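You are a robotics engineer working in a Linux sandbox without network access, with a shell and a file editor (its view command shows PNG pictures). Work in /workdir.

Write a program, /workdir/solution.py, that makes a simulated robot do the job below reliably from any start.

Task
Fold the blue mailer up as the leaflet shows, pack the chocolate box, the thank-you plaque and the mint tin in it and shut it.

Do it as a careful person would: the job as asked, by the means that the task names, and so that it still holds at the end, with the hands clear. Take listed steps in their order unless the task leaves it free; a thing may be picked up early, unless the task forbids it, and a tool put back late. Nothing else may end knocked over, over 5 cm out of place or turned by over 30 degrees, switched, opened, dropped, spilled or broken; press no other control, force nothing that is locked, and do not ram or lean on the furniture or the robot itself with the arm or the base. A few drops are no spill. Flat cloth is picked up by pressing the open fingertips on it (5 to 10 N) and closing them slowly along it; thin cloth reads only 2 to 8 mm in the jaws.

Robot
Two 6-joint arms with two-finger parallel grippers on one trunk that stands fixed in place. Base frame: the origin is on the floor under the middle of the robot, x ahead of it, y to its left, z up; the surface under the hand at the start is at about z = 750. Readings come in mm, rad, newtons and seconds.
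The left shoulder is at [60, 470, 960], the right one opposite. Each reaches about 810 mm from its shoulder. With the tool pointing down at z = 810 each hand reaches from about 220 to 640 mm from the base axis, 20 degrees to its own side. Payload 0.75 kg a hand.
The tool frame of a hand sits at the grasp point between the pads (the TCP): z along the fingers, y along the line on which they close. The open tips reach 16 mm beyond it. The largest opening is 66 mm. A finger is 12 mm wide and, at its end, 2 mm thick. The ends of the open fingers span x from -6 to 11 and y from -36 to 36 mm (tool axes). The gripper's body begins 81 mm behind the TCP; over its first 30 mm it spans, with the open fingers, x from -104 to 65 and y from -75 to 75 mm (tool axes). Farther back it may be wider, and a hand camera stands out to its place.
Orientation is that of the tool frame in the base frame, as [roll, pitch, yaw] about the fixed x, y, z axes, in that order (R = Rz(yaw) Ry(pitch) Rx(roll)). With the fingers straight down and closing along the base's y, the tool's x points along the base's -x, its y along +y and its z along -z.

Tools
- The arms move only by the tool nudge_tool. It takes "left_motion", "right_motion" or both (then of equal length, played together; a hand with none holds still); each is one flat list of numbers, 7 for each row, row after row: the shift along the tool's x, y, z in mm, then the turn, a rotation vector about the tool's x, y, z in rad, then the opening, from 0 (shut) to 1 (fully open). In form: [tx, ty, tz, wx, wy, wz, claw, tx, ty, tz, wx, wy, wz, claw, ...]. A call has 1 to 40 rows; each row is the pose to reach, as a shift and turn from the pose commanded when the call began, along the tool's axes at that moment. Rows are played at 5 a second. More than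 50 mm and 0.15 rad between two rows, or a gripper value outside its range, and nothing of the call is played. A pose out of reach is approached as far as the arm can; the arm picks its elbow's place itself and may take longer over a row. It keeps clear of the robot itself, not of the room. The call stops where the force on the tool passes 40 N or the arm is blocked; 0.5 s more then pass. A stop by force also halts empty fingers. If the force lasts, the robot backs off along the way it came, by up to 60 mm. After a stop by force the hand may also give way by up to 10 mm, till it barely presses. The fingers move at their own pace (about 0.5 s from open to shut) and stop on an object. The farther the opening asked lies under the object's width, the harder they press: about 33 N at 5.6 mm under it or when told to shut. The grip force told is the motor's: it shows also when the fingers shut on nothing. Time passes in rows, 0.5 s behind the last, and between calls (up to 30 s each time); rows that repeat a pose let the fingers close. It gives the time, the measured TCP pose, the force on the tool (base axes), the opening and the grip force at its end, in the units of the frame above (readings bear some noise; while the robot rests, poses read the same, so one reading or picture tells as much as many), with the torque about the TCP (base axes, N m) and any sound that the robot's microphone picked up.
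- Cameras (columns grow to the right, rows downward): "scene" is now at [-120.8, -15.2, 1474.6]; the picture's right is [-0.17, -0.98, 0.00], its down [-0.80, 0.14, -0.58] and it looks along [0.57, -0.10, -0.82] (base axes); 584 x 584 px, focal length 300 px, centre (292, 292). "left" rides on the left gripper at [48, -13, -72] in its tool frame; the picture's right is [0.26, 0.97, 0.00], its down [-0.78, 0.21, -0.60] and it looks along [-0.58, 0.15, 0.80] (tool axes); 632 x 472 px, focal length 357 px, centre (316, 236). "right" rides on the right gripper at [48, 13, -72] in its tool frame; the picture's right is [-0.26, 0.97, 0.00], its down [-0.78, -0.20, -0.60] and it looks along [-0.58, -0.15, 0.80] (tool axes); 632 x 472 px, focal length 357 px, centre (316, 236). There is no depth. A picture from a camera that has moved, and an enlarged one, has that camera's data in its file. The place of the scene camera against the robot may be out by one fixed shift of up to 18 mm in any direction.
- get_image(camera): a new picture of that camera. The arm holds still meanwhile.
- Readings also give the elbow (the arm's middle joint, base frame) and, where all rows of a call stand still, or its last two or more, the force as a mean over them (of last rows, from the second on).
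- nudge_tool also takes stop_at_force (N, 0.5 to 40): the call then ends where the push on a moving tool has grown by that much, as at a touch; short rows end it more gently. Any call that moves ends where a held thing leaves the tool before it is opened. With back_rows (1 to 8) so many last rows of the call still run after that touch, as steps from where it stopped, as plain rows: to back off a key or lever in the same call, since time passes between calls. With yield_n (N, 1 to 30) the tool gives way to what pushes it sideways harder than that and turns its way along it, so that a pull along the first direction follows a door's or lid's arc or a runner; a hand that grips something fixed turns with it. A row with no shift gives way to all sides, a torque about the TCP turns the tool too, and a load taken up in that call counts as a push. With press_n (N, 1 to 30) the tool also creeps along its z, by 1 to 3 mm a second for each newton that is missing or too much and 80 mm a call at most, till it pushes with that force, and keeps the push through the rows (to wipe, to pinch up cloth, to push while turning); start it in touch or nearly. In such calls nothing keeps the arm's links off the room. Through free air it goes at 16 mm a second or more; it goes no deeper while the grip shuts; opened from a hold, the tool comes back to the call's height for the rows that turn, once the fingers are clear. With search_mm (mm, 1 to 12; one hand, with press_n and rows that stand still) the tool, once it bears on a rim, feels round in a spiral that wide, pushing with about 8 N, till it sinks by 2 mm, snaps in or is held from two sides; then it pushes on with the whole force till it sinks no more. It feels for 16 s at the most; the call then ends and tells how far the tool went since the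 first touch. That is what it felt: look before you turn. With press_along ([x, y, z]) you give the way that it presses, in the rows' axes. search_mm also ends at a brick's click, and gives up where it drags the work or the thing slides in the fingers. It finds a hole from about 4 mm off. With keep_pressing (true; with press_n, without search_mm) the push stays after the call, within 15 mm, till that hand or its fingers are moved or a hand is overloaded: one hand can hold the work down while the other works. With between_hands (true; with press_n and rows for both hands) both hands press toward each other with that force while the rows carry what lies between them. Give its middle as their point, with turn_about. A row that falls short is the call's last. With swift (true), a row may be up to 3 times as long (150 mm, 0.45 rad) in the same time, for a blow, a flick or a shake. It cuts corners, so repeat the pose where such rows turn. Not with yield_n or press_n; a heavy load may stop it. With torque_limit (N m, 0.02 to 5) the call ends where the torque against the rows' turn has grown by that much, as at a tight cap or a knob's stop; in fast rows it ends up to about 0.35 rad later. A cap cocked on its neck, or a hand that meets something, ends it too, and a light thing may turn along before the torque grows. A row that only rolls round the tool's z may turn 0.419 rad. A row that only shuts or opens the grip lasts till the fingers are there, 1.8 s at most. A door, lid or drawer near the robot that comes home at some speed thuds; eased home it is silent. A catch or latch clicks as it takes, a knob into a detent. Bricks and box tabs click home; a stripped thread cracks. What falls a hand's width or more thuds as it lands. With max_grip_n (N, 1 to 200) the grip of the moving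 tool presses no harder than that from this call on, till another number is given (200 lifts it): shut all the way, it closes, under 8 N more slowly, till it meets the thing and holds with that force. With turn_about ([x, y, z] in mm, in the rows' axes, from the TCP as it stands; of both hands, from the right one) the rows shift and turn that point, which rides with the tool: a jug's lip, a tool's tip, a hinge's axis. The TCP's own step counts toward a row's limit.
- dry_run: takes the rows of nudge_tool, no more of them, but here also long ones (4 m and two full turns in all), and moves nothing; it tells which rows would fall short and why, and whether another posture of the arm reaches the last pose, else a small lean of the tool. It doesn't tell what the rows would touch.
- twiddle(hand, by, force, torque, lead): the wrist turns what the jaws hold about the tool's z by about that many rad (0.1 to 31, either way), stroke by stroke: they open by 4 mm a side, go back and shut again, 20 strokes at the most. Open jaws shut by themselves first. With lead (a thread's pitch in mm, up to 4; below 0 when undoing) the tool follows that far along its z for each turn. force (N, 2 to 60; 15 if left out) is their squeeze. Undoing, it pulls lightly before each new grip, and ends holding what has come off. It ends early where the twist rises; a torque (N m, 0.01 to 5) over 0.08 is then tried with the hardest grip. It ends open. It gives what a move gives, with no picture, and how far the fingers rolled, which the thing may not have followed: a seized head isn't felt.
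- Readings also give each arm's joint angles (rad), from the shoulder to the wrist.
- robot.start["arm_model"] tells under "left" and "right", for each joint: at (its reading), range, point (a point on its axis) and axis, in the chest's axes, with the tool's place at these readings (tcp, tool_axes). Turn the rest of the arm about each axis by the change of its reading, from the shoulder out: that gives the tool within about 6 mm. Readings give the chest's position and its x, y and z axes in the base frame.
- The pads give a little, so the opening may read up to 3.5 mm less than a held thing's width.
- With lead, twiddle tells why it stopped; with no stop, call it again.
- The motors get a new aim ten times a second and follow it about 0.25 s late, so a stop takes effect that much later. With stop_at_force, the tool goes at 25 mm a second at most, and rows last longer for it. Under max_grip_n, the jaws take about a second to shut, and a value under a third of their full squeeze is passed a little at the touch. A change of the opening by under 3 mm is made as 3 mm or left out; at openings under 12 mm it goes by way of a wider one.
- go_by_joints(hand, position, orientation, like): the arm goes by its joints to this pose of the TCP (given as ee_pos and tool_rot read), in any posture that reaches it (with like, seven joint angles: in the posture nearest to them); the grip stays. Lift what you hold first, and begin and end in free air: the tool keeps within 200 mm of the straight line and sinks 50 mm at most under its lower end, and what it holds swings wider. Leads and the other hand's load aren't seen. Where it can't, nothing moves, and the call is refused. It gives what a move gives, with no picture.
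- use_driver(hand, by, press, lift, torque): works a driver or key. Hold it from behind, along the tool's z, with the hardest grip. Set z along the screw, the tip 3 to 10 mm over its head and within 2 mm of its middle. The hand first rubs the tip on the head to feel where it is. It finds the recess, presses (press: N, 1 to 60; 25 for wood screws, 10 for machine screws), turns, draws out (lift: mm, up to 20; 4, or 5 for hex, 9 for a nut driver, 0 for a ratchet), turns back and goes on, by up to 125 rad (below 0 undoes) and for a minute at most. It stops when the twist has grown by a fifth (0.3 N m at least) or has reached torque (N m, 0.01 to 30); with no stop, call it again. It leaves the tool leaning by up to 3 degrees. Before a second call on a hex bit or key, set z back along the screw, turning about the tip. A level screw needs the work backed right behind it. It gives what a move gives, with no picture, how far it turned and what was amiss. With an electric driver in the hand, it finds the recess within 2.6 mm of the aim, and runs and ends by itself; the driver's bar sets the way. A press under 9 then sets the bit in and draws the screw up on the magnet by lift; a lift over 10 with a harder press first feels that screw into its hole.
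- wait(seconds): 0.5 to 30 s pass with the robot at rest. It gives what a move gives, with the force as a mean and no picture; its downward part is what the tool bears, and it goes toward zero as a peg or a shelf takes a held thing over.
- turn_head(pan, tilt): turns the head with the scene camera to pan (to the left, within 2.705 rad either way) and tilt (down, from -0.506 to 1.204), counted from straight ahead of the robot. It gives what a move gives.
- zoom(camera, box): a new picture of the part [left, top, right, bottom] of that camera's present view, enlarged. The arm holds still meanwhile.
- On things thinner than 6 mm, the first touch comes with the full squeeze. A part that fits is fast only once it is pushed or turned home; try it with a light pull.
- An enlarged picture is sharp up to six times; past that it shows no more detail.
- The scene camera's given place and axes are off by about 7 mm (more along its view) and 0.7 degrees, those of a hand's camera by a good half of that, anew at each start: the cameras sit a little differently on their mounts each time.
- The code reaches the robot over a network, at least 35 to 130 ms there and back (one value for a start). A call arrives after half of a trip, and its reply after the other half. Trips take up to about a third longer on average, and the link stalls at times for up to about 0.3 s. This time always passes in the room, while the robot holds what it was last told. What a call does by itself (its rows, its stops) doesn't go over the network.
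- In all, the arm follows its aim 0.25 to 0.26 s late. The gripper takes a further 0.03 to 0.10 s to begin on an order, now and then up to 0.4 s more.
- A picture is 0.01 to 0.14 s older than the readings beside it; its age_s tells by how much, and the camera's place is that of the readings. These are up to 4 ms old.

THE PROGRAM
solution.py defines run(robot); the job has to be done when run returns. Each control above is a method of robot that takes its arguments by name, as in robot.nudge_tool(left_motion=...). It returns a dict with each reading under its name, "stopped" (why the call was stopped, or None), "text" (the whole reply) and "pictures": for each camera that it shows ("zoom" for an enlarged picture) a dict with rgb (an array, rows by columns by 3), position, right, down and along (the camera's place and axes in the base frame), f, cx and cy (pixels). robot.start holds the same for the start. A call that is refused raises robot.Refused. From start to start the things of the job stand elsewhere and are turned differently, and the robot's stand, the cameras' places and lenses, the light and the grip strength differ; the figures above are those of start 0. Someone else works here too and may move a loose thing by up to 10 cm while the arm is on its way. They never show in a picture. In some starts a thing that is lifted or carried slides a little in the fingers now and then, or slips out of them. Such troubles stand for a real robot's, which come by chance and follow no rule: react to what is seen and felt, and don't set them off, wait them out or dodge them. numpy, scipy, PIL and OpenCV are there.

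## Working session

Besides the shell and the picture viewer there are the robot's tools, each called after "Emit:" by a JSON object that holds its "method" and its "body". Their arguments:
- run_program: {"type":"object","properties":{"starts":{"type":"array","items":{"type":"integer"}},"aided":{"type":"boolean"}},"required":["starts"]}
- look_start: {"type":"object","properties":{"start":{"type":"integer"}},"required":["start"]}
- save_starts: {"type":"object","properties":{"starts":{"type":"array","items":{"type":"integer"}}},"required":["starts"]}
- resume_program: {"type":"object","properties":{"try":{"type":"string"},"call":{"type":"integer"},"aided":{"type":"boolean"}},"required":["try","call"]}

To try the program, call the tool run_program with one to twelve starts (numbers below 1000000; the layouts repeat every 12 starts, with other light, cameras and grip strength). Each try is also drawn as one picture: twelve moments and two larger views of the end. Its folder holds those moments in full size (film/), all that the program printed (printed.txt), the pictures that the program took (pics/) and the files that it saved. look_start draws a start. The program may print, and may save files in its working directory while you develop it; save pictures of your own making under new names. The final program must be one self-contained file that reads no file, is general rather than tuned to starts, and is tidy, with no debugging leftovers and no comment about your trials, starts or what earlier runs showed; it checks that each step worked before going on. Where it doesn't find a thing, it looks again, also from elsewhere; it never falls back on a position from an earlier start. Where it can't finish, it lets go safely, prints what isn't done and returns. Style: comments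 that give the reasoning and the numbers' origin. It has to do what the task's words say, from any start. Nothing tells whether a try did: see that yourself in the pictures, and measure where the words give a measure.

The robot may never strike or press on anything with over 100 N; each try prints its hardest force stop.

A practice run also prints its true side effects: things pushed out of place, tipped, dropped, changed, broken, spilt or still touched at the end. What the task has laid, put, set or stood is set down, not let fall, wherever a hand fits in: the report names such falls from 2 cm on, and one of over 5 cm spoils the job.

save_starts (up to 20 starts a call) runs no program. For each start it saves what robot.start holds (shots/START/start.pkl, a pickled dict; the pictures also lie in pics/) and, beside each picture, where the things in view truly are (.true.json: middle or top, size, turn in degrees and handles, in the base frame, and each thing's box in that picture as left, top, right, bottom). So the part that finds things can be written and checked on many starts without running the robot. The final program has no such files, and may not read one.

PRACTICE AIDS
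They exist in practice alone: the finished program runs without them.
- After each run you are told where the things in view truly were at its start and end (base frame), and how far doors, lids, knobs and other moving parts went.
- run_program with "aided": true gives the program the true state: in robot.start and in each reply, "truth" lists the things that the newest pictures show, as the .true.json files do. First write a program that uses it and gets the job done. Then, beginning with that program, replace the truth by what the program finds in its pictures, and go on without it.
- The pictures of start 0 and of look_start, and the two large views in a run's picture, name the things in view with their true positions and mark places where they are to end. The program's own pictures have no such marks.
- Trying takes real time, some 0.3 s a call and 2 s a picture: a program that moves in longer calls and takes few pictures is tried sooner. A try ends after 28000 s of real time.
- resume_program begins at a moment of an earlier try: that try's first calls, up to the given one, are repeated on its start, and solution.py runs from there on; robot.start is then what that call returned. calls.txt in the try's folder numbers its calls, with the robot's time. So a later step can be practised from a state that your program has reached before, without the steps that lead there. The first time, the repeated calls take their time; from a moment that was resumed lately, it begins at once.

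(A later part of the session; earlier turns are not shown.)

```bash
cd /workdir && sed -n 1,370p dev/src/p4.py
```

```text
# ---------------------------------------------------------------------------------- looking

HEAD_TILT = 0.93     # rad; takes in the whole table


def apart(first, second):
    """The distance and the turn between two poses on the table."""
    return np.hypot(first[0] - second[0], first[1] - second[1]), abs(wrap(first[2] - second[2]))


class Lookout:
    """Takes the pictures and keeps what they tell of the mailer."""

    def __init__(self, rig):
        self.rig, self.pan, self.whole = rig, None, None
        self.pose, self.angles = np.array([330.0, 0, 0]), dict.fromkeys(PANELS, 0.0)

    def face(self, pan):
        if pan != self.pan:
            self.rig.call('turn_head', pan=pan, tilt=HEAD_TILT)
            self.pan, self.whole = pan, self.picture('scene')

    def picture(self, camera, box=None):
        if box is None:
            view = View(self.rig.call('get_image', camera=camera)['pictures'][camera])
        else:
            view = View(self.rig.call('zoom', camera=camera, box=box)['pictures']['zoom'])
        if camera == 'scene':
            view.eye, view.axes = self.rig.calibration.camera(camera, view)
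            for arm in self.rig.arms:
                view.cover(arm.balls())
        return view

    def close_up(self, points, margin):
        """An enlarged scene picture of the points and margin mm round them."""
        pixels, full = self.whole.project(points), len(self.whole.blue)
        size = min(np.ptp(pixels, axis=0).max() + 2 * margin * self.whole.pixels_per_mm(points.mean(0)), full)
        corner = np.clip((pixels.min(0) + pixels.max(0) - size) / 2, 0, full - size)
        return self.picture('scene', np.r_[corner, corner + size].tolist())

    def survey(self, *outcomes):
        """Measures the mailer and makes its frame the rig's; gives the picture.

        Each outcome names folds that may have changed and the angles that they would have then.
        """
        guesses = [{**self.angles, **outcome} for outcome in (*outcomes, {})]
        doubts = {name: (min(guess[name] for guess in guesses) - 15, max(guess[name] for guess in guesses) + 20)
                  for name in PANELS if 'top' not in name and (
                      any(name in outcome for outcome in outcomes) or name == 'lid' and self.angles['back wall'] > 45)}
        for pan, margin in ((0, 35), (0, 35), (0, 250), (0, 35), (0.3, 250), (0, 35), (-0.3, 250), (0, 35)):
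            self.face(pan)
            corners = np.concatenate([PANELS[name].outline @ rot.T[:2] + origin for guess in guesses
                                      for name, (rot, origin) in panel_frames(self.pose, guess).items()])
            sighting = Sighting(self.close_up(corners, margin), self.pose)
            _, pose, angles = max((sighting.measure(self.pose, guess, doubts) for guess in guesses), key=lambda m: m[0])
            if min(sighting.agreement(pose, angles, 2.5 if self.rig.calibration.values.any() else 10)) > 0.65:
                framed, self.pose = margin < 100 and apart(pose, self.pose)[0] < 35, pose
                if framed:
                    self.angles, self.rig.frame = angles, placed(pose)
                    return sighting.view
        raise Trouble('the mailer cannot be made out')

    def find(self, name, near=None):
        """The pose of a thing that lies flat on the table."""
        for pan in (0, 0.3, -0.3):
            self.face(pan)
            grey = table_colour(self.whole)
            if near is None:
                view = self.close_up(grid([230, 650], [-560, 560], [TABLE]), 0)
                outline = thing_outline(view, name, grey)
                if outline is None:
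                    continue
                near = view.on_level(outline.mean(0, keepdims=True), TABLE + 15)[0]
            view = self.close_up(placed(near)[1][None], 170)
            outline, near = thing_outline(view, name, grey), None
            if outline is not None:
                pose, misfit = fit_thing(view, name, outline)
                if misfit < 4:
                    return pose
        raise Trouble(f'the {name} is not to be seen lying flat on the table')


# ---------------------------------------------------------------------------------- the job

HOME = (385, -20, 0)     # here both arms reach every fold, and the front wall is clear of the deck
WORLD = (0, 0, 0)
TRIES = 4
FULL_GRIP = 200

# Hand camera poses for the calibration: the TCP's x, y to the hand's own side and height over the
# table; the tool's azimuth, tilt and roll. They turn every joint widely and all look at the blank.
VIEWPOINTS = ((460, 220, 110, 120, 60, -120), (490, 200, 120, 80, 60, -90), (320, 170, 190, 30, 50, -120),
              (310, 30, 180, 30, 50, 150), (440, 130, 100, 100, 20, -60), (490, 80, 140, 100, 0, -90),
              (340, 0, 170, 40, 0, 30), (390, 230, 150, 140, 60, 90), (380, 200, 110, 120, 60, 120),
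              (350, 200, 100, 70, 40, 30))

Step = namedtuple('Step', 'name done do outcomes')


def arc(hinge, outward, angle, radius, push=0, lift=0, under=MID, **rest):
    """A goal on the underside of a panel that is turned up by angle from outward, radius from its crease.

    push is the force toward the crease, lift the one that turns the panel on.
    """
    cos, sin = np.cos(np.radians(angle)), np.sin(np.radians(angle))
    along, normal = cos * np.array(outward) + sin * UP, cos * UP - sin * np.array(outward)
    return Goal(np.r_[hinge, MID] + radius * along - under * normal, force=lift * normal - push * along, **rest)


def crease_force(angle, radius):
    """What it takes to fold a 190 mm crease: 0.26 N m a radian at first, under half of that once it yields."""
    return 260 * np.radians(min(angle, 0.45 * angle + 6)) / radius


class Job:
    def __init__(self, robot):
        self.rig = Rig(robot)
        self.left, self.right = self.rig.arms
        self.lookout = Lookout(self.rig)
        self.holder = None       # the arm that holds the mailer down
        self.calibrated, self.cleared, self.packed = False, [], []

    # -- the order of work

    def steps(self):
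        """The leaflet's steps. Creased card springs back by about 70 degrees, so each fold is bent far over."""
        left, right = self.left, self.right

        def past(name, angle):
            return lambda: self.lookout.angles[name] > angle

        def ears(arm):
            return [Step(f'fold in the {name}', past(name, 70), partial(self.fold_ear, arm, end), [{name: 97}])
                    for end, name in ((-1, f'{arm.hand} front ear'), (1, f'{arm.hand} back ear'))]

        def side(arm):
            outer, top, inner = (f'{arm.hand} {part}' for part in ('outer wall', 'wall top', 'inner wall'))
            lifted, sprung, locked = ({outer: a, top: b, inner: c} for a, b, c in ((0, 5, 20), (45, 48, 20), (90, 92, 88)))
            return [Step(f'raise the {arm.hand} side', past(outer, 22), partial(self.raise_side, arm), [sprung, lifted]),
                    Step(f'lock the {arm.hand} side', past(outer, 80), partial(self.lock_side, arm), [locked, sprung])]

        def wing(arm):
            name = f'{arm.hand} wing'
            return Step(f'fold in the {name}', past(name, 82), partial(self.fold_wing, arm), [{name: 97}])

        # Bent far over, a wall presses its ears back against the flat side walls.
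        return [
            Step('calibrate', lambda: self.calibrated, self.calibrate, None),
            *[Step(f'move the {name} out of the way', lambda name=name: name in self.cleared,
                   partial(self.clear, name), None) for name in THINGS],
            Step('lift the right wing', lambda: past('right wing', 9)() or past('back wall', 20)(),
                 self.lift_wing, [{'right wing': 18}]),
            Step('stand up the back wall', past('back wall', 75), self.fold_back_wall,
                 [{'back wall': 89, 'lid': -33, 'left back ear': -43, 'right back ear': -43}]),
            Step('stand up the front wall', past('front wall', 75), self.fold_front_wall,
                 [{'front wall': 90, 'left front ear': -29, 'right front ear': -29}]),
            *ears(left), *ears(right), *side(right), *side(left),
            Step('fold in the tuck flap', past('tuck flap', 45), self.fold_tuck, [{'tuck flap': 61}]),
            wing(left), wing(right),
            *[Step(f'pack the {name}', lambda name=name: name in self.packed, partial(self.pack, name), None)
              for name in THINGS],
            Step('lower the lid', lambda: self.lid_opening() < 114, self.lower_lid, [{'lid': -13}]),
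            Step('shut the lid', lambda: self.lid_opening() < 6, self.shut_lid,
                 [{'lid': 91, 'tuck flap': 88}, {'lid': 45, 'tuck flap': 65}])]

    def run(self):
        """Works through the steps; gives the names of those that are not done."""
        steps = self.steps()
        while steps and self.insist(steps[0]):
            steps.pop(0)
        for tidy in (self.let_go, *(partial(self.park, arm) for arm in self.rig.arms)):
            self.attempt('clear the hands', tidy)
        return [step.name for step in steps]

    def insist(self, step):
        for _ in range(TRIES):
            if step.done():
                break
            self.attempt(step.name, step.do)
            if step.outcomes:
                self.attempt(step.name, partial(self.lookout.survey, *step.outcomes))
        return step.done()

    def attempt(self, name, action):
        try:
            action()
        except Trouble as trouble:
            print(f'{name}: {trouble}')
            for arm in sorted(self.rig.arms, key=lambda arm: arm is self.holder):
                with suppress(Trouble):
                    arm.back_off()
            self.holder = None
        for arm in self.rig.arms:
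            if arm is not self.holder:
                arm.free()

    def lid_opening(self):
        return 180 - self.lookout.angles['back wall'] - self.lookout.angles['lid']

    # -- postures

    def park(self, arm):
        """Lifts a hand to where it hides nothing from the scene camera."""
        frame, self.rig.frame, arm.finger = self.rig.frame, placed(WORLD), 0
        try:
            tip = arm.aim()[0]
            if tip[2] < 100:
                arm.go(Goal([*tip[:2], 100]))
            arm.swing([300, 430 * arm.side, 235], DOWN, JAWS)
        finally:
            self.rig.frame = frame

    def aside(self, arm, rot, opening, flip=False):
        """Takes up a new posture beside the mailer, where the hand has room to turn."""
        spot, arm.finger = [-20, 200 * arm.side, 130], 0
        if arm.aim()[0][2] < 200:
            arm.go(Goal(spot))
        arm.swing(spot, rot, opening, flip)

    def hold_down(self, arm, v):
        """Pins the base to the table with two spread fingers, and measures the mailer as it then lies."""
        rot = tool(-90 * arm.side, 0, 180)
        if self.holder is arm and abs(arm.aim()[0][1] - v) < 15:
            return
        if self.holder is arm:
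            arm.go(Goal(arm.aim()[0] + 15 * UP, rows=3))
        else:
            self.let_go()
            self.bring_home()
            self.aside(arm, rot, 20)
            arm.go(Goal([-25, v, 105]))
            self.look_again()
            arm.go(Goal([-8, v, 60], rot))     # narrow, and clear of the lid
        self.holder = arm
        arm.go(Goal([0, v, 17], rot, 56))
        arm.learn(0.5)
        arm.go(Goal([0, v, 3], rows=3, force=-18 * UP))     # much more would trip the 40 N stop
        self.lookout.survey()

    def look_again(self):
        """Makes sure that the mailer was not moved while the hands were on their way."""
        pose = self.lookout.pose
        self.lookout.survey()
        if max(apart(pose, self.lookout.pose)) > 6:
            raise Trouble('the mailer was moved meanwhile')

    def let_go(self):
        """Takes the holding hand out of the mailer."""
        arm, self.holder = self.holder, None
        if arm:
            tip = arm.aim()[0]
            arm.go(Goal(tip + 4 * UP, rows=2), Goal(tip + 10 * UP), Goal(tip + 16 * UP, opening=20, rows=2),
                   Goal([tip[0] - 10, tip[1], 60]), Goal([tip[0] - 25, tip[1], 100]), Goal([-20, 200 * arm.side, 130]))
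            arm.free()

    def press_down(self, arm, spot, rot, force, toward=(0, 0, 0)):
        """Holds the card down with the shut fingers."""
        arm.go(Goal([*spot, 17], rot, 0))
        arm.learn(0.5)
        arm.go(Goal([*spot, 3], rows=3, force=toward - force * UP))

    # -- getting ready

    def calibrate(self):
        for arm in self.rig.arms:
            arm.hop(arm.q)
            self.park(arm)
        calibration, lookout = self.rig.calibration, self.lookout
        scene = lookout.survey()
        calibration.blank_at(lookout.pose)
        calibration.add('scene', scene)
        calibration.solve()
        lookout.survey()
        for arm in self.rig.arms:
            if arm.hand in calibration.mounts:
                continue
            pose, s, shots, self.rig.frame = lookout.pose, arm.side, [], placed(WORLD)
            for x, y, z, azimuth, tilt, roll in VIEWPOINTS:
                rot = tool(-s * azimuth, tilt, -s * roll)
                arm.swing([x, s * y, z] + rot @ FINGERTIP, rot, JAWS)
                shots.append((lookout.picture(arm.hand), arm.joints()))
            self.park(arm)
            lookout.survey()
            if max(apart(pose, lookout.pose)) > 1.5:
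                raise Trouble('the blank was moved meanwhile')
            for view, q in shots:
                calibration.add(arm.hand, view, q)
        if min(calibration.solve().values()) < 0.45:
            self.rig.calibration = Calibration()
            raise Trouble('the pictures do not agree with each other')
        lookout.pose, self.calibrated = calibration.poses[-1], True

    def bring_home(self):
        """Brings the mailer to where the arms reach it, and leaves it measured."""
        for _ in range(TRIES):
            self.lookout.survey()
            pose, angles = self.lookout.pose, self.lookout.angles
            distance, turn = apart(pose, HOME)
            # The flat blank takes the longest reaches; later there is more slack, most for a turn to the left.
            if (distance < 8 and turn < 3) if angles['back wall'] < 20 else (distance < 16 and -4 < pose[2] < 9):
                return
            goal = (*HOME[:2], pose[2] - np.clip(pose[2], -40, 40))
            way = np.linspace(pose, goal, int(distance / 8 + turn / 3) + 3)
            if angles['front wall'] > 70:
                self.tow(way)
            else:
                self.drag(way, (85, 120) if pose[0] < 330 and angles['back wall'] < 10 else (0, 130))
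        raise Trouble('the mailer does not follow the fingers')

    def drag(self, way, spot):
        """Slides the blank along a way of poses under two fingertips, which grip card better than the table does."""
        def at(arm, pose, z, force=0, rows=None):
            rot, origin = placed(pose)
            tip = origin + rot @ [spot[0], spot[1] * arm.side, z - TABLE]
            return Goal(tip, tool(-50 * arm.side, 12), 0, rows, -force * UP)

        arms, self.rig.frame = self.rig.arms, placed(WORLD)
        for arm in arms:
            arm.finger = 0
            arm.swing(*at(arm, way[0], 90)[:3])
            arm.go(at(arm, way[0], 17))
            arm.learn()
        self.rig.move({arm: [at(arm, way[0], 3, 4, 3)] for arm in arms})
        landed = {arm: arm.miss() for arm in arms}
        self.rig.move({arm: [at(arm, pose, 3, 4, 1) for pose in way] for arm in arms})
        # The soft arms lag; their readings tell by how much.
        ends = {arm: at(arm, way[-1], 3).tip + (landed[arm] - arm.miss()) * [1, 1, 0] for arm in arms}
        self.rig.move({arm: [Goal(end, rows=4, force=-4 * UP), Goal(end, rows=2), Goal(end + 37 * UP, rows=2),
                             Goal([380, 200 * arm.side, 130])] for arm, end in ends.items()})

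    def tow(self, way):
        """Slides the box along a way of poses by its front wall."""
        arm = self.left if way[0][1] > HOME[1] + 30 else self.right
        grip = ry(self.lookout.angles['front wall']) @ [-58, 20 * arm.side, 0] + [-HALF_DEPTH, 0, MID]
        rot = tool(-90 * arm.side, 0)
        self.aside(arm, rot, 40)
        arm.go(Goal(grip + 45 * UP))
        arm.learn()
        arm.go(Goal(grip, rows=3), Goal(grip, opening=0, rows=4), max_grip_n=FULL_GRIP)
        self.rig.frame = placed(way[-1])
        arm.go(Goal(grip, rot, rows=len(way)), Goal(grip, rows=3))
        arm.learn(1)
        arm.go(Goal(grip, rows=3), Goal(grip, opening=40, rows=3), Goal(grip + 50 * UP), Goal([-20, 200 * arm.side, 130]))

    # -- folding

    def pry(self, arm, hinge, outward, length, rot, top, stiffness):
        """Lifts a panel that lies flat: a fingertip pushes on its cut edge and takes it up by friction."""
        beside = np.r_[hinge, 0] + (length + 8) * np.array(outward)
        arm.go(Goal(beside + 40 * UP, rot(0), JAWS), Goal(beside + 14 * UP, rows=2))
        arm.learn()
        arm.go(Goal(beside, rows=3, force=-2 * UP), arc(hinge, outward, 0, length, 6, -2, 0.4, rows=4))
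        arm.go(*[arc(hinge, outward, angle, length, 5.5, 1 + stiffness * crease_force(angle, length), 0.4,
                     rot=rot(angle), rows=1) for angle in (3, 6, 9, 12, 16, *range(20, top + 1, 5))])

    def lift_wing(self):
        """The right wing is the handle by which a finger gets under the lid."""
        left, right, hinge, outward = self.left, self.right, (188, -WING_CREASE), (0, -1, 0)
        length = WING_EDGE - WING_CREASE
        self.bring_home()
        left.finger, right.finger = 0, -1
        left.swing([175, 60, 50], tool(-45, 30), 0)
        right.swing([188, -160, 50], tool(90, 24, 90), JAWS)
        self.press_down(left, (175, 60), None, 10)
        self.pry(right, hinge, outward, length, lambda angle: None, 40, 0.1)
        self.rig.wait(3)
        right.go(arc(hinge, outward, 37, length + 16, rows=2), Goal([150, -220, 50]))
        left.go(Goal([175, 60, 50]), Goal([-10, 110, 60]))
```

```bash
cd /workdir && sed -n 371,720p dev/src/p4.py
```

```text
    def fold_back_wall(self):
        """Lifts lid and back wall together on one finger, pinches the lid, and with it folds the wall far over."""
        left, right, crease, height = self.left, self.right, np.array([HALF_DEPTH, 0, MID]), LID_CREASE - HALF_DEPTH

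        def fork(angle, radius, v, tilt, rows=2, above=0):
            rot = ry(-min(angle, 16 + 0.6 * angle)) @ tool(90, tilt, 90)
            return Goal(crease + ry(-angle) @ [radius, v, above], rot, JAWS, rows,
                        ry(-angle) @ UP * crease_force(angle, radius))

        def on_lid(wall, lid, opening, force, rows=2, under=0):
            tip = crease + ry(-wall) @ [height, -74, 0] + ry(-lid) @ [22, 0, -under]
            return Goal(tip, rx(-25) @ ry(-lid) @ tool(90, 90, 90), opening, rows, force)

        left.finger, right.finger = 0, -1
        left.swing([-43, 35, 45], tool(-35, 38, 90), 0)
        right.go(Goal([150, -175, 35]), fork(0, 92, -150, 55, None, 20), fork(0, 92, -148, 55, 2, 9))
        right.learn(0.7)
        self.press_down(left, (-43, 35), None, 18)
        right.go(fork(0, 92, -146, 55, 2, 1.5), fork(0, 92, -95, 55, 6, 1.5),
                 *[fork(*place) for place in ((8, 92, -93, 58), (16, 92, -91, 65), (25, 92, -88, 72), (35, 92, -84, 80),
                                              (45, 93, -80, 82), (55, 93, -80, 82), (65, 93, -80, 82))],
                 *[on_lid(angle, angle, JAWS, ry(-angle) @ UP * 2.5, under=MID) for angle in (80, 92, 105)])
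        right.go(on_lid(105, 105, 0, ry(-105) @ UP * 2.5, 5, MID), max_grip_n=FULL_GRIP)
        right.finger = 0
        right.go(*[on_lid(wall, lid, 0, (-ahead, 0, -down)) for wall, lid, ahead, down in
                   ((120, 105, 2, 3), (135, 100, 1, 5), (146, 97, 0, 9), (156, 95, 0, 12))])
        self.rig.wait(8)     # the crease sets while it is held
        right.go(*[on_lid(wall, lid, 0, (-ahead, 0, -down)) for wall, lid, ahead, down in
                   ((146, 95, 0, 5), (135, 92, 0, 2), (120, 85, 0.5, 1), (105, 75, 0.5, 0), (88, 60, 0, 0))])
        tip, rot = right.aim()
        right.go(Goal(tip, opening=40, rows=3), Goal(tip - 110 * rot[:, 2]), Goal([100, -230, 130], opening=JAWS))
        left.go(Goal([-43, 35, 50]), Goal([-50, 120, 70]))

    def fold_front_wall(self):
        left, right, hinge, outward = self.left, self.right, (-HALF_DEPTH, 60), (-1, 0, 0)

        def rot(angle):     # leans away from the holding hand as the wall comes over
            return rx(np.interp(angle, [50, 100], [8, 28])) @ tool(0, 12, -90)

        def behind(angle, share=1.0, rows=1):
            return arc(hinge, outward, angle, 60, 0, share * crease_force(angle, 60), rot=rot(angle), rows=rows,
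                       opening=np.interp(angle, [90, 130], [JAWS, 23]))

        left.finger, right.finger = 0, 1
        left.swing([-10, 110, 45], tool(-75, 38, -90), 0)
        right.swing([-120, -130, 90], rot(0), JAWS)
        left.go(Goal([34, 84, 30]))
        self.press_down(left, (34, 84), None, 19, (-2, 0, 0))
        if self.lookout.angles['front wall'] < 15:
            self.pry(right, hinge, outward, -FRONT_EDGE - HALF_DEPTH, rot, 50, 1)
        right.go(arc(hinge, outward, 48, 90, rows=None), arc(hinge, outward, 10, 84, rows=3), behind(10, 0, 2),
                 *[behind(angle, rows=2 if angle < 50 else 1) for angle in (*range(20, 131, 10), 136, 143, 150)])
        self.rig.wait(7)
        right.go(*[behind(angle, max(0, angle - 88) / 70) for angle in range(140, 59, -10)],
                 Goal([-95, 60, 110], opening=JAWS), Goal([-95, -150, 110]), Goal([-20, -200, 130]))
        left.go(Goal([34, 84, 8], rows=3), Goal([34, 84, 33]), Goal([0, 110, 110]), Goal([-20, 200, 130]))

    def fold_ear(self, arm, end):
        """One finger wraps the ear round onto its wall while the other goes behind the wall; then they pinch."""
        s, rot = arm.side, tool(-90 * arm.side, 67)

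        def at(inside, v, opening=0, rows=None, force=(0, 0), z=27):
            return Goal([end * (HALF_DEPTH - inside), s * v, z], rot, opening, rows, [-end * force[0], -s * force[1], 0])

        self.hold_down(self.other(arm), -s * 10)
        if turn_between(arm.aim()[1], rot) > 0.3:
            self.aside(arm, rot, 0, flip=True)
        arm.finger = -end * s
        arm.go(Goal([arm.aim()[0][0], s * 180, 52], rot, 0), at(-55, 180, z=42), at(-55, 165))
        arm.learn()
        arm.go(at(-54, 122), *[at(inside, v, opening, 2, force) for inside, v, opening, force in (
            (-36, 123, 0, (0.5, 0)), (-18, 129, 0, (1, -0.3)), (0, 131, 0, (1, 0)), (16, 126, 20, (1, 0.5)),
            (24, 112, 46, (0.5, 1.5)), (26, 95, 56, (0, 2)), (24, 80, 56, (0, 2)), (18, 70, 40, (0, 2)), (12, 68, 26, (0, 1)))])
        arm.go(at(4, 68, 4.6, 3), max_grip_n=FULL_GRIP)
        self.rig.wait(0.5)
        arm.go(at(30, 70, 53, 3), at(46, 80, JAWS, 2), at(48, 180, JAWS))

    def other(self, arm):
        return self.right if arm is self.left else self.left

    @staticmethod
    def over_side(arm, v, z, tilt, opening=0, force=(0, 0), rows=None):
        """A goal across the middle of a side wall. With opening None the lower finger stays on the wall's outside."""
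        s = arm.side
        if opening is None:
            opening = (100 - v) / np.cos(np.radians(tilt))
        # The turn and the lean keep the gripper's body off the lid and the other hand.
        rot = (rz(s * np.interp(tilt, [20, 60], [0, 12])) @ ry(-np.interp(tilt, [0, 55], [12, 0]))
               @ tool(-90 * s, tilt, -90 * s))
        return Goal([0, s * v, z], rot, opening, rows, [0, -s * force[0], -force[1]])

    def raise_side(self, arm):
        """Pries up the inner wall, stands the whole side up from below, and bends it flat over the ears."""
        s, outward, at = arm.side, (0, arm.side, 0), partial(self.over_side, arm)

        def rot(tilt):
            return tool(-90 * s, tilt, -90 * s)

        self.hold_down(self.other(arm), -s * 52)
        self.aside(arm, rot(20), JAWS)
        arm.finger = s
        arm.swing([0, s * 260, 60], rot(20), JAWS)
        if self.lookout.angles[f'{arm.hand} inner wall'] < 15:
            self.pry(arm, (0, s * 176.7), outward, INNER_EDGE - 176.7, lambda angle: None, 50, 0.1)
            arm.go(arc((0, s * 176.7), outward, 46, 92, rows=2))
        arm.go(Goal([0, s * 330, 60], rot(30)))
        arm.finger = -s
        arm.go(Goal([0, s * 266, 30], rot(44), 0, 4), Goal([0, s * 264, 7], rows=2))
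        arm.learn(0.5)
        arm.go(Goal([0, s * 240, 6], rows=3), *[
            arc((0, s * HALF_WIDTH), outward, angle, np.interp(angle, [2, 12, 24, 40, 60, 90], [141, 136, 126, 112, 101, 98]),
                lift=0.8, rot=rot(np.interp(angle, [2, 12, 24, 90], [44, 58, 66, 62])), rows=2 if angle < 30 else 1)
            for angle in (6, 12, 18, 24, 32, 40, 50, 60, 70, 80, 88, 93)])
        arm.go(at(78, 101, 72, 0, (2, 0.5), 2), at(60, 97, 78, 0, (2, 1.5), 3), at(58, 88, 76, 0, (3, 12), 4),
               at(58, 81, 68, 0, (2, 15), 3), at(58, 78, 64, 0, (1, 15), 3))
        self.rig.wait(5)
        arm.go(at(62, 90, 66, 0, (0, 1), 3), at(110, 102, 62, rows=4), at(170, 102, 55, rows=3), at(215, 102, 52, rows=3))

    def lock_side(self, arm):
        """Rolls the inner wall down between the fingers and works its tabs into the slots."""
        s, at = arm.side, partial(self.over_side, arm)
        self.hold_down(self.other(arm), -s * 52)
        if turn_between(arm.aim()[1], at(215, 102, 52).rot) > 0.3:
            self.aside(arm, at(215, 102, 52).rot, 0)
        arm.finger = -s
        arm.go(at(215, 102, 52), at(165, 100, 52, 53), at(100, 98, 52, 53, (1, 0), 4), at(66, 96, 50, None, (2, 1), 3),
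               at(52, 80, 30, None, (2, 2.5), 4), at(50, 62, 17, None, (1.5, 2.5), 3), at(56, 44, 8, None, (1.5, 2.5), 3),
               at(70, 29, 3, None, (1, 2), 3), at(69, 16, 0, 32, (0, 1), 3))
        # A hard pinch jams the tabs on the base; under a light one they slide along and drop in.
        arm.finger, self.rig.heard = s, ''
        arm.go(at(100, 22, 0, 18, (0, -2), 4))
        for _ in range(TRIES):
            arm.go(at(100, 26, 0, 0, (0, -2), 5), at(100, 26, 0, 0, (0, -2), 3), max_grip_n=6)
            arm.go(at(100, 17, 0, 0, (0, 3), 5), at(100, 17, 0, 0, (0, 3), 5))
            if 'click' in self.rig.heard:
                break
        arm.finger = 0
        tip = arm.aim()[0]
        arm.go(Goal(tip, opening=33, rows=3), Goal(tip + 85 * UP), max_grip_n=FULL_GRIP)
        arm.finger = -s
        if 'click' in self.rig.heard:     # a push on the wall's top squares the roll
            arm.go(at(60, 105, 68), at(60, 92, 68), at(60, 81, 68, 0, (0, 14), 4), at(60, 81, 68, 0, (0, 14), 4),
                   at(60, 100, 68, rows=3))
        arm.go(at(170, 110, 60), at(215, 110, 52))

    def lid_frame(self):
        """The lid's axes and the middle of its crease, in the mailer's frame."""
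        rot, origin = panel_frames(WORLD, self.lookout.angles)['lid']
        return rot, origin + rot @ [LID_CREASE, 0, 0] - TABLE * UP

    def fold_tuck(self):
        """Pinches the tuck flap from the side and turns it about its crease."""
        arm = self.left
        self.hold_down(self.right, -52)
        lid, crease = self.lid_frame()

        def at(angle, v, opening, rows=None):
            tip = crease + lid @ ([TUCK_CREASE - LID_CREASE, v, 0] + ry(-angle) @ [34, 0, 0])
            return Goal(tip, lid @ ry(-angle) @ tool(-90, 90, -90), opening, rows)

        arm.finger, start = 0, max(0, self.lookout.angles['tuck flap'])
        arm.swing(*at(start, 200, JAWS)[:3], flip=True)
        arm.go(at(start, 110, JAWS))
        arm.learn(0.5)
        arm.go(at(start, 66, JAWS), at(start, 66, 0, 5), max_grip_n=FULL_GRIP)
        arm.go(*[at(angle, 66, 0, 3) for angle in np.linspace(start, 112, 8)[1:]])     # the crease's limit is 114
        self.rig.wait(3)
        arm.go(*[at(angle, 66, 0, 3) for angle in (95, 80, 64)], at(64, 66, 33, 3), at(64, 190, 33))

    def fold_wing(self, arm):
        """Like an ear, with the lid for the wall."""
        s = arm.side
        self.hold_down(self.other(arm), -s * 52)
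        lid, crease = self.lid_frame()

        def at(inside, v, opening, rows=None, force=(0, 0)):
            return Goal(crease + lid @ [60, s * v, inside], lid @ tool(-90 * s, 90, -90 * s), opening, rows,
                        lid @ [0, -s * force[1], force[0]])

        if arm.q[4] > 0:
            self.aside(arm, tool(-90 * s, 67), 0, flip=True)
        arm.finger = -s
        arm.swing(*at(-30, 195, 0)[:3], flip=True)
        arm.go(at(-30, 170, 0))
        arm.learn(0.5)
        arm.go(at(-26, 125, 0), at(0, 127, 0, 3, (2, 0)), *[at(inside, v, opening, 2, force) for inside, v, opening, force in (
            (18, 122, 20, (2, 1)), (30, 108, 46, (1, 2)), (34, 90, 56, (0, 2.5)), (30, 74, 53, (0, 2.5)),
            (22, 62, 40, (0, 2)), (14, 58, 26, (0, 1)))])
        arm.go(at(4, 58, 4.6, 3), max_grip_n=FULL_GRIP)
        self.rig.wait(3)
        arm.go(at(30, 58, 53, 3), at(50, 70, JAWS, 2), at(56, 90, JAWS, 2), at(56, 190, JAWS), at(56, 230, JAWS))

    # -- the things

    def pick_up(self, name, pose):
        """Grips a thing by its long sides and lifts it a little. Gives the arm and the fingertips' height on it."""
        arm = self.left if pose[1] > 0 else self.right
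        arm.finger, rot = 0, tool(0, 0, 180)
        for _ in range(TRIES):     # it may be moved while the hand is on its way
            # Of the two ways round, this one keeps the last joint off its limit, here and on to the box.
            easiest = np.degrees(np.arctan2(*(pose[:2] - shoulder(arm.hand)[:2])[::-1])) - 105 * arm.side
            pose = np.array([*pose[:2], easiest + wrap(pose[2] - easiest, 180)])
            self.rig.frame = placed(pose)
            arm.swing([0, 0, 130], rot, JAWS)
            arm.go(Goal([0, 0, 80]))
            aimed, pose = pose, self.lookout.find(name, pose)
            pose[2] = aimed[2] + wrap(pose[2] - aimed[2], 180)
            if max(apart(pose, aimed)) < 10:
                break
        self.rig.frame = placed(pose)
        arm.go(Goal([0, 0, 28], rot))
        arm.learn()
        arm.go(Goal([0, 0, 8], rows=3))
        if arm.miss()[2] > 4:
            raise Trouble(f'a finger has landed on the {name}')
        arm.go(Goal([0, 0, 4], rows=1), Goal([0, 0, 4], opening=0, rows=6), max_grip_n=25)
        self.check_grip(arm, name)
        height = 4 + arm.miss()[2]
        arm.go(Goal([0, 0, 30], rows=3))
        return arm, height

    @staticmethod
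    def check_grip(arm, name):
        if not -5 < arm.width() - THINGS[name][1] < 4:
            raise Trouble(f'the {name} is not in the fingers')

    def set_down(self, arm, name, spot):
        """Lowers the fingertips to the spot and opens them just enough."""
        arm.go(Goal(spot + 14 * UP))
        self.check_grip(arm, name)
        arm.learn()
        arm.go(Goal(spot, rows=3, force=-2 * UP))
        self.check_grip(arm, name)
        arm.way_back = []
        arm.go(Goal(spot + UP, opening=THINGS[name][1] + 7, rows=3), Goal([*spot[:2], 100]), max_grip_n=FULL_GRIP)

    def clear(self, name):
        """Moves a thing to the table's side. Folding sweeps the hands low over 390 mm to either side of the mailer."""
        poses = {other: self.lookout.find(other) for other in THINGS}
        pose = poses.pop(name)
        if abs(pose[1] - HOME[1]) < 390 + THINGS[name][0] / 2:
            arm, height = self.pick_up(name, pose)
            y = 475 * arm.side
            x = min(range(300, 521, 10), key=lambda x: abs(x - pose[0]) + 20 * sum(
                max(0, 115 - np.hypot(x - other[0], y - other[1])) for other in poses.values()))
            self.rig.frame = placed((x, y, -90 * arm.side))
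            arm.go(Goal([0, 0, 30], tool(0, 0, 180)))
            self.set_down(arm, name, height * UP)
            self.park(arm)
        self.cleared.append(name)

    def pack(self, name):
        """Stacks a thing in the middle of the box, where neither the tuck flap nor the wings come."""
        if self.holder or not self.packed:
            self.let_go()
            for arm in self.rig.arms:
                self.aside(arm, DOWN, JAWS)
                self.park(arm)
        self.bring_home()
        arm, height = self.pick_up(name, self.lookout.find(name))
        s, floor = arm.side, CARD + sum(THINGS[other][2] for other in self.packed)
        v = 10 + 5 * s     # a little to the left, as the left arm has farther to reach
        # It travels low as far as it can, so that a slip is no fall.
        self.rig.frame = placed(self.lookout.pose)
        arm.go(Goal([-25, s * 200, 30], tool(-90 * s, 0, 180)))
        self.check_grip(arm, name)
        self.lookout.survey()
        arm.go(Goal([-25, s * 185, 30], tool(-90 * s, 0, 180)), Goal([-25, s * 180, 103]),
               Goal([-25, v + s * 20, 103]), Goal([2, v, 96]))
        self.check_grip(arm, name)
        self.set_down(arm, name, np.array([2, v, floor + height]))
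        self.packed.append(name)
        arm.go(Goal([-25, v + s * 20, 105], opening=33), Goal([-25, s * 200, 110]))
        self.park(arm)

    # -- shutting

    @staticmethod
    def on_tuck(lid, tuck, v, opening, force=0, off=0, tilt=50, rows=3):
        """The right hand's front finger on the middle of the tuck flap's outside, with the lid open by lid degrees."""
        crease = np.array([HALF_DEPTH + 1, v, 76.3]) + ry(lid) @ [LID_CREASE - TUCK_CREASE, 0, 0]
        normal = ry(lid - tuck) @ UP
        # The tilted finger touches with its lower corner, 3.8 mm under the middle of its tip.
        return Goal(crease + ry(lid - tuck) @ [-36, 0, MID + off] + 3.8 * UP, tool(90, tilt), opening, rows, -force * normal)

    def behind_tuck(self, v, tilt):
        arm, angles = self.right, self.lookout.angles
        self.aside(arm, tool(90, tilt), 0)
        arm.finger = 1
        behind = self.on_tuck(self.lid_opening(), angles['tuck flap'], v, 0, off=35, tilt=tilt, rows=None)
        arm.swing(behind.tip * [1, 0, 1] - [0, 170, 0], behind.rot, 0)
        arm.go(behind)
        arm.learn(0.5)

    def lower_lid(self):
        """Bends the lid forward so that it rests within the arm's reach for the next step."""
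        self.bring_home()
        self.behind_tuck(-50, 60)
        lids = np.linspace(self.lid_opening() - 2, 62, 6)
        self.right.go(*[self.on_tuck(lid, np.interp(lid, [62, 128], [76, 62]), -50, 0, 1.5, tilt=60) for lid in lids])
        self.rig.wait(2)
        self.right.go(*[self.on_tuck(lid, 64, -50, 0, off=off, tilt=60) for lid, off in ((78, 3), (92, 10), (105, 30))])
        self.right.go(Goal(self.right.aim()[0] * [1, 0, 1] - [0, 190, 0]))

    def shut_lid(self):
        """The front finger curls the tuck flap in behind the front wall and the rear one presses the lid down.

        That would push the box away, so the left hand stands behind it.
        """
        left, right, v = self.left, self.right, 50

        def backstop(u, v, force=0, rows=None, z=37):
            return Goal([u, v, z], tool(max(-114, -111 - self.lookout.pose[2]), 67), 0, rows, (-force, 0, 0))

        def on_lid(u, v, z, force, opening=JAWS, rows=3):
            return Goal([u, v, z + 3.8], None, opening, rows, -force * UP)

        self.bring_home()
        self.aside(left, tool(-90, 67), 0, flip=True)
        left.swing(*backstop(80, 170, z=60)[:3], flip=True)
        self.behind_tuck(v, 50)
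        right.go(*[self.on_tuck(lid, tuck, v, opening, 2) for lid, tuck, opening in
                   ((100, 68, 20), (88, 70, 40), (78, 72, 60)) if lid < self.lid_opening() + 5 or lid == 78])
        left.go(backstop(80, 130), backstop(70, 34))
        left.learn()
        left.go(backstop(60, 34, 0, 3))
        way = ((65, 76, 60, 2, 1), (58, 84, 60, 2.5, 1.5), (52, 98, 60, 3, 2.5), (47, 112, 56, 3.5, 3),
               (40, 114, 58, 3.5, 3), (32, 113, 63, 3.5, 2))
        self.rig.move({right: [self.on_tuck(lid, tuck, v, opening, force, rows=4) for lid, tuck, opening, force, _ in way],
                       left: [backstop(60, 34, force, 4) for *_, force in way]})
        right.finger = -1
        self.rig.move({right: [on_lid(18, v, 96, 3), on_lid(8, v, 89, 3), on_lid(4, v, 83, 4), on_lid(2, v, 77.7, 5)],
                       left: [backstop(60, 34, 0, 3)]})
        self.rig.move({right: [on_lid(2, v, 110, 0)], left: [backstop(73, 40), backstop(85, 170), backstop(85, 190, z=110)]})
        right.free()
        left.free()
        right.go(on_lid(-30, 0, 110, 0, 0), on_lid(-30, 0, 90, 0, 0), on_lid(-30, 0, 77.7, 7, 0, 4))
        self.rig.wait(10)
        right.go(on_lid(-30, 0, 90, 0, 0), on_lid(-30, 0, 130, 0, 0), Goal([0, -200, 140]))
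        self.rig.wait(5)     # a lid that will not stay shut has risen by now


def run(robot):
    undone = Job(robot).run()
    print(f'Not done: {", ".join(undone)}.' if undone else 'The mailer is folded, packed and shut.')
```

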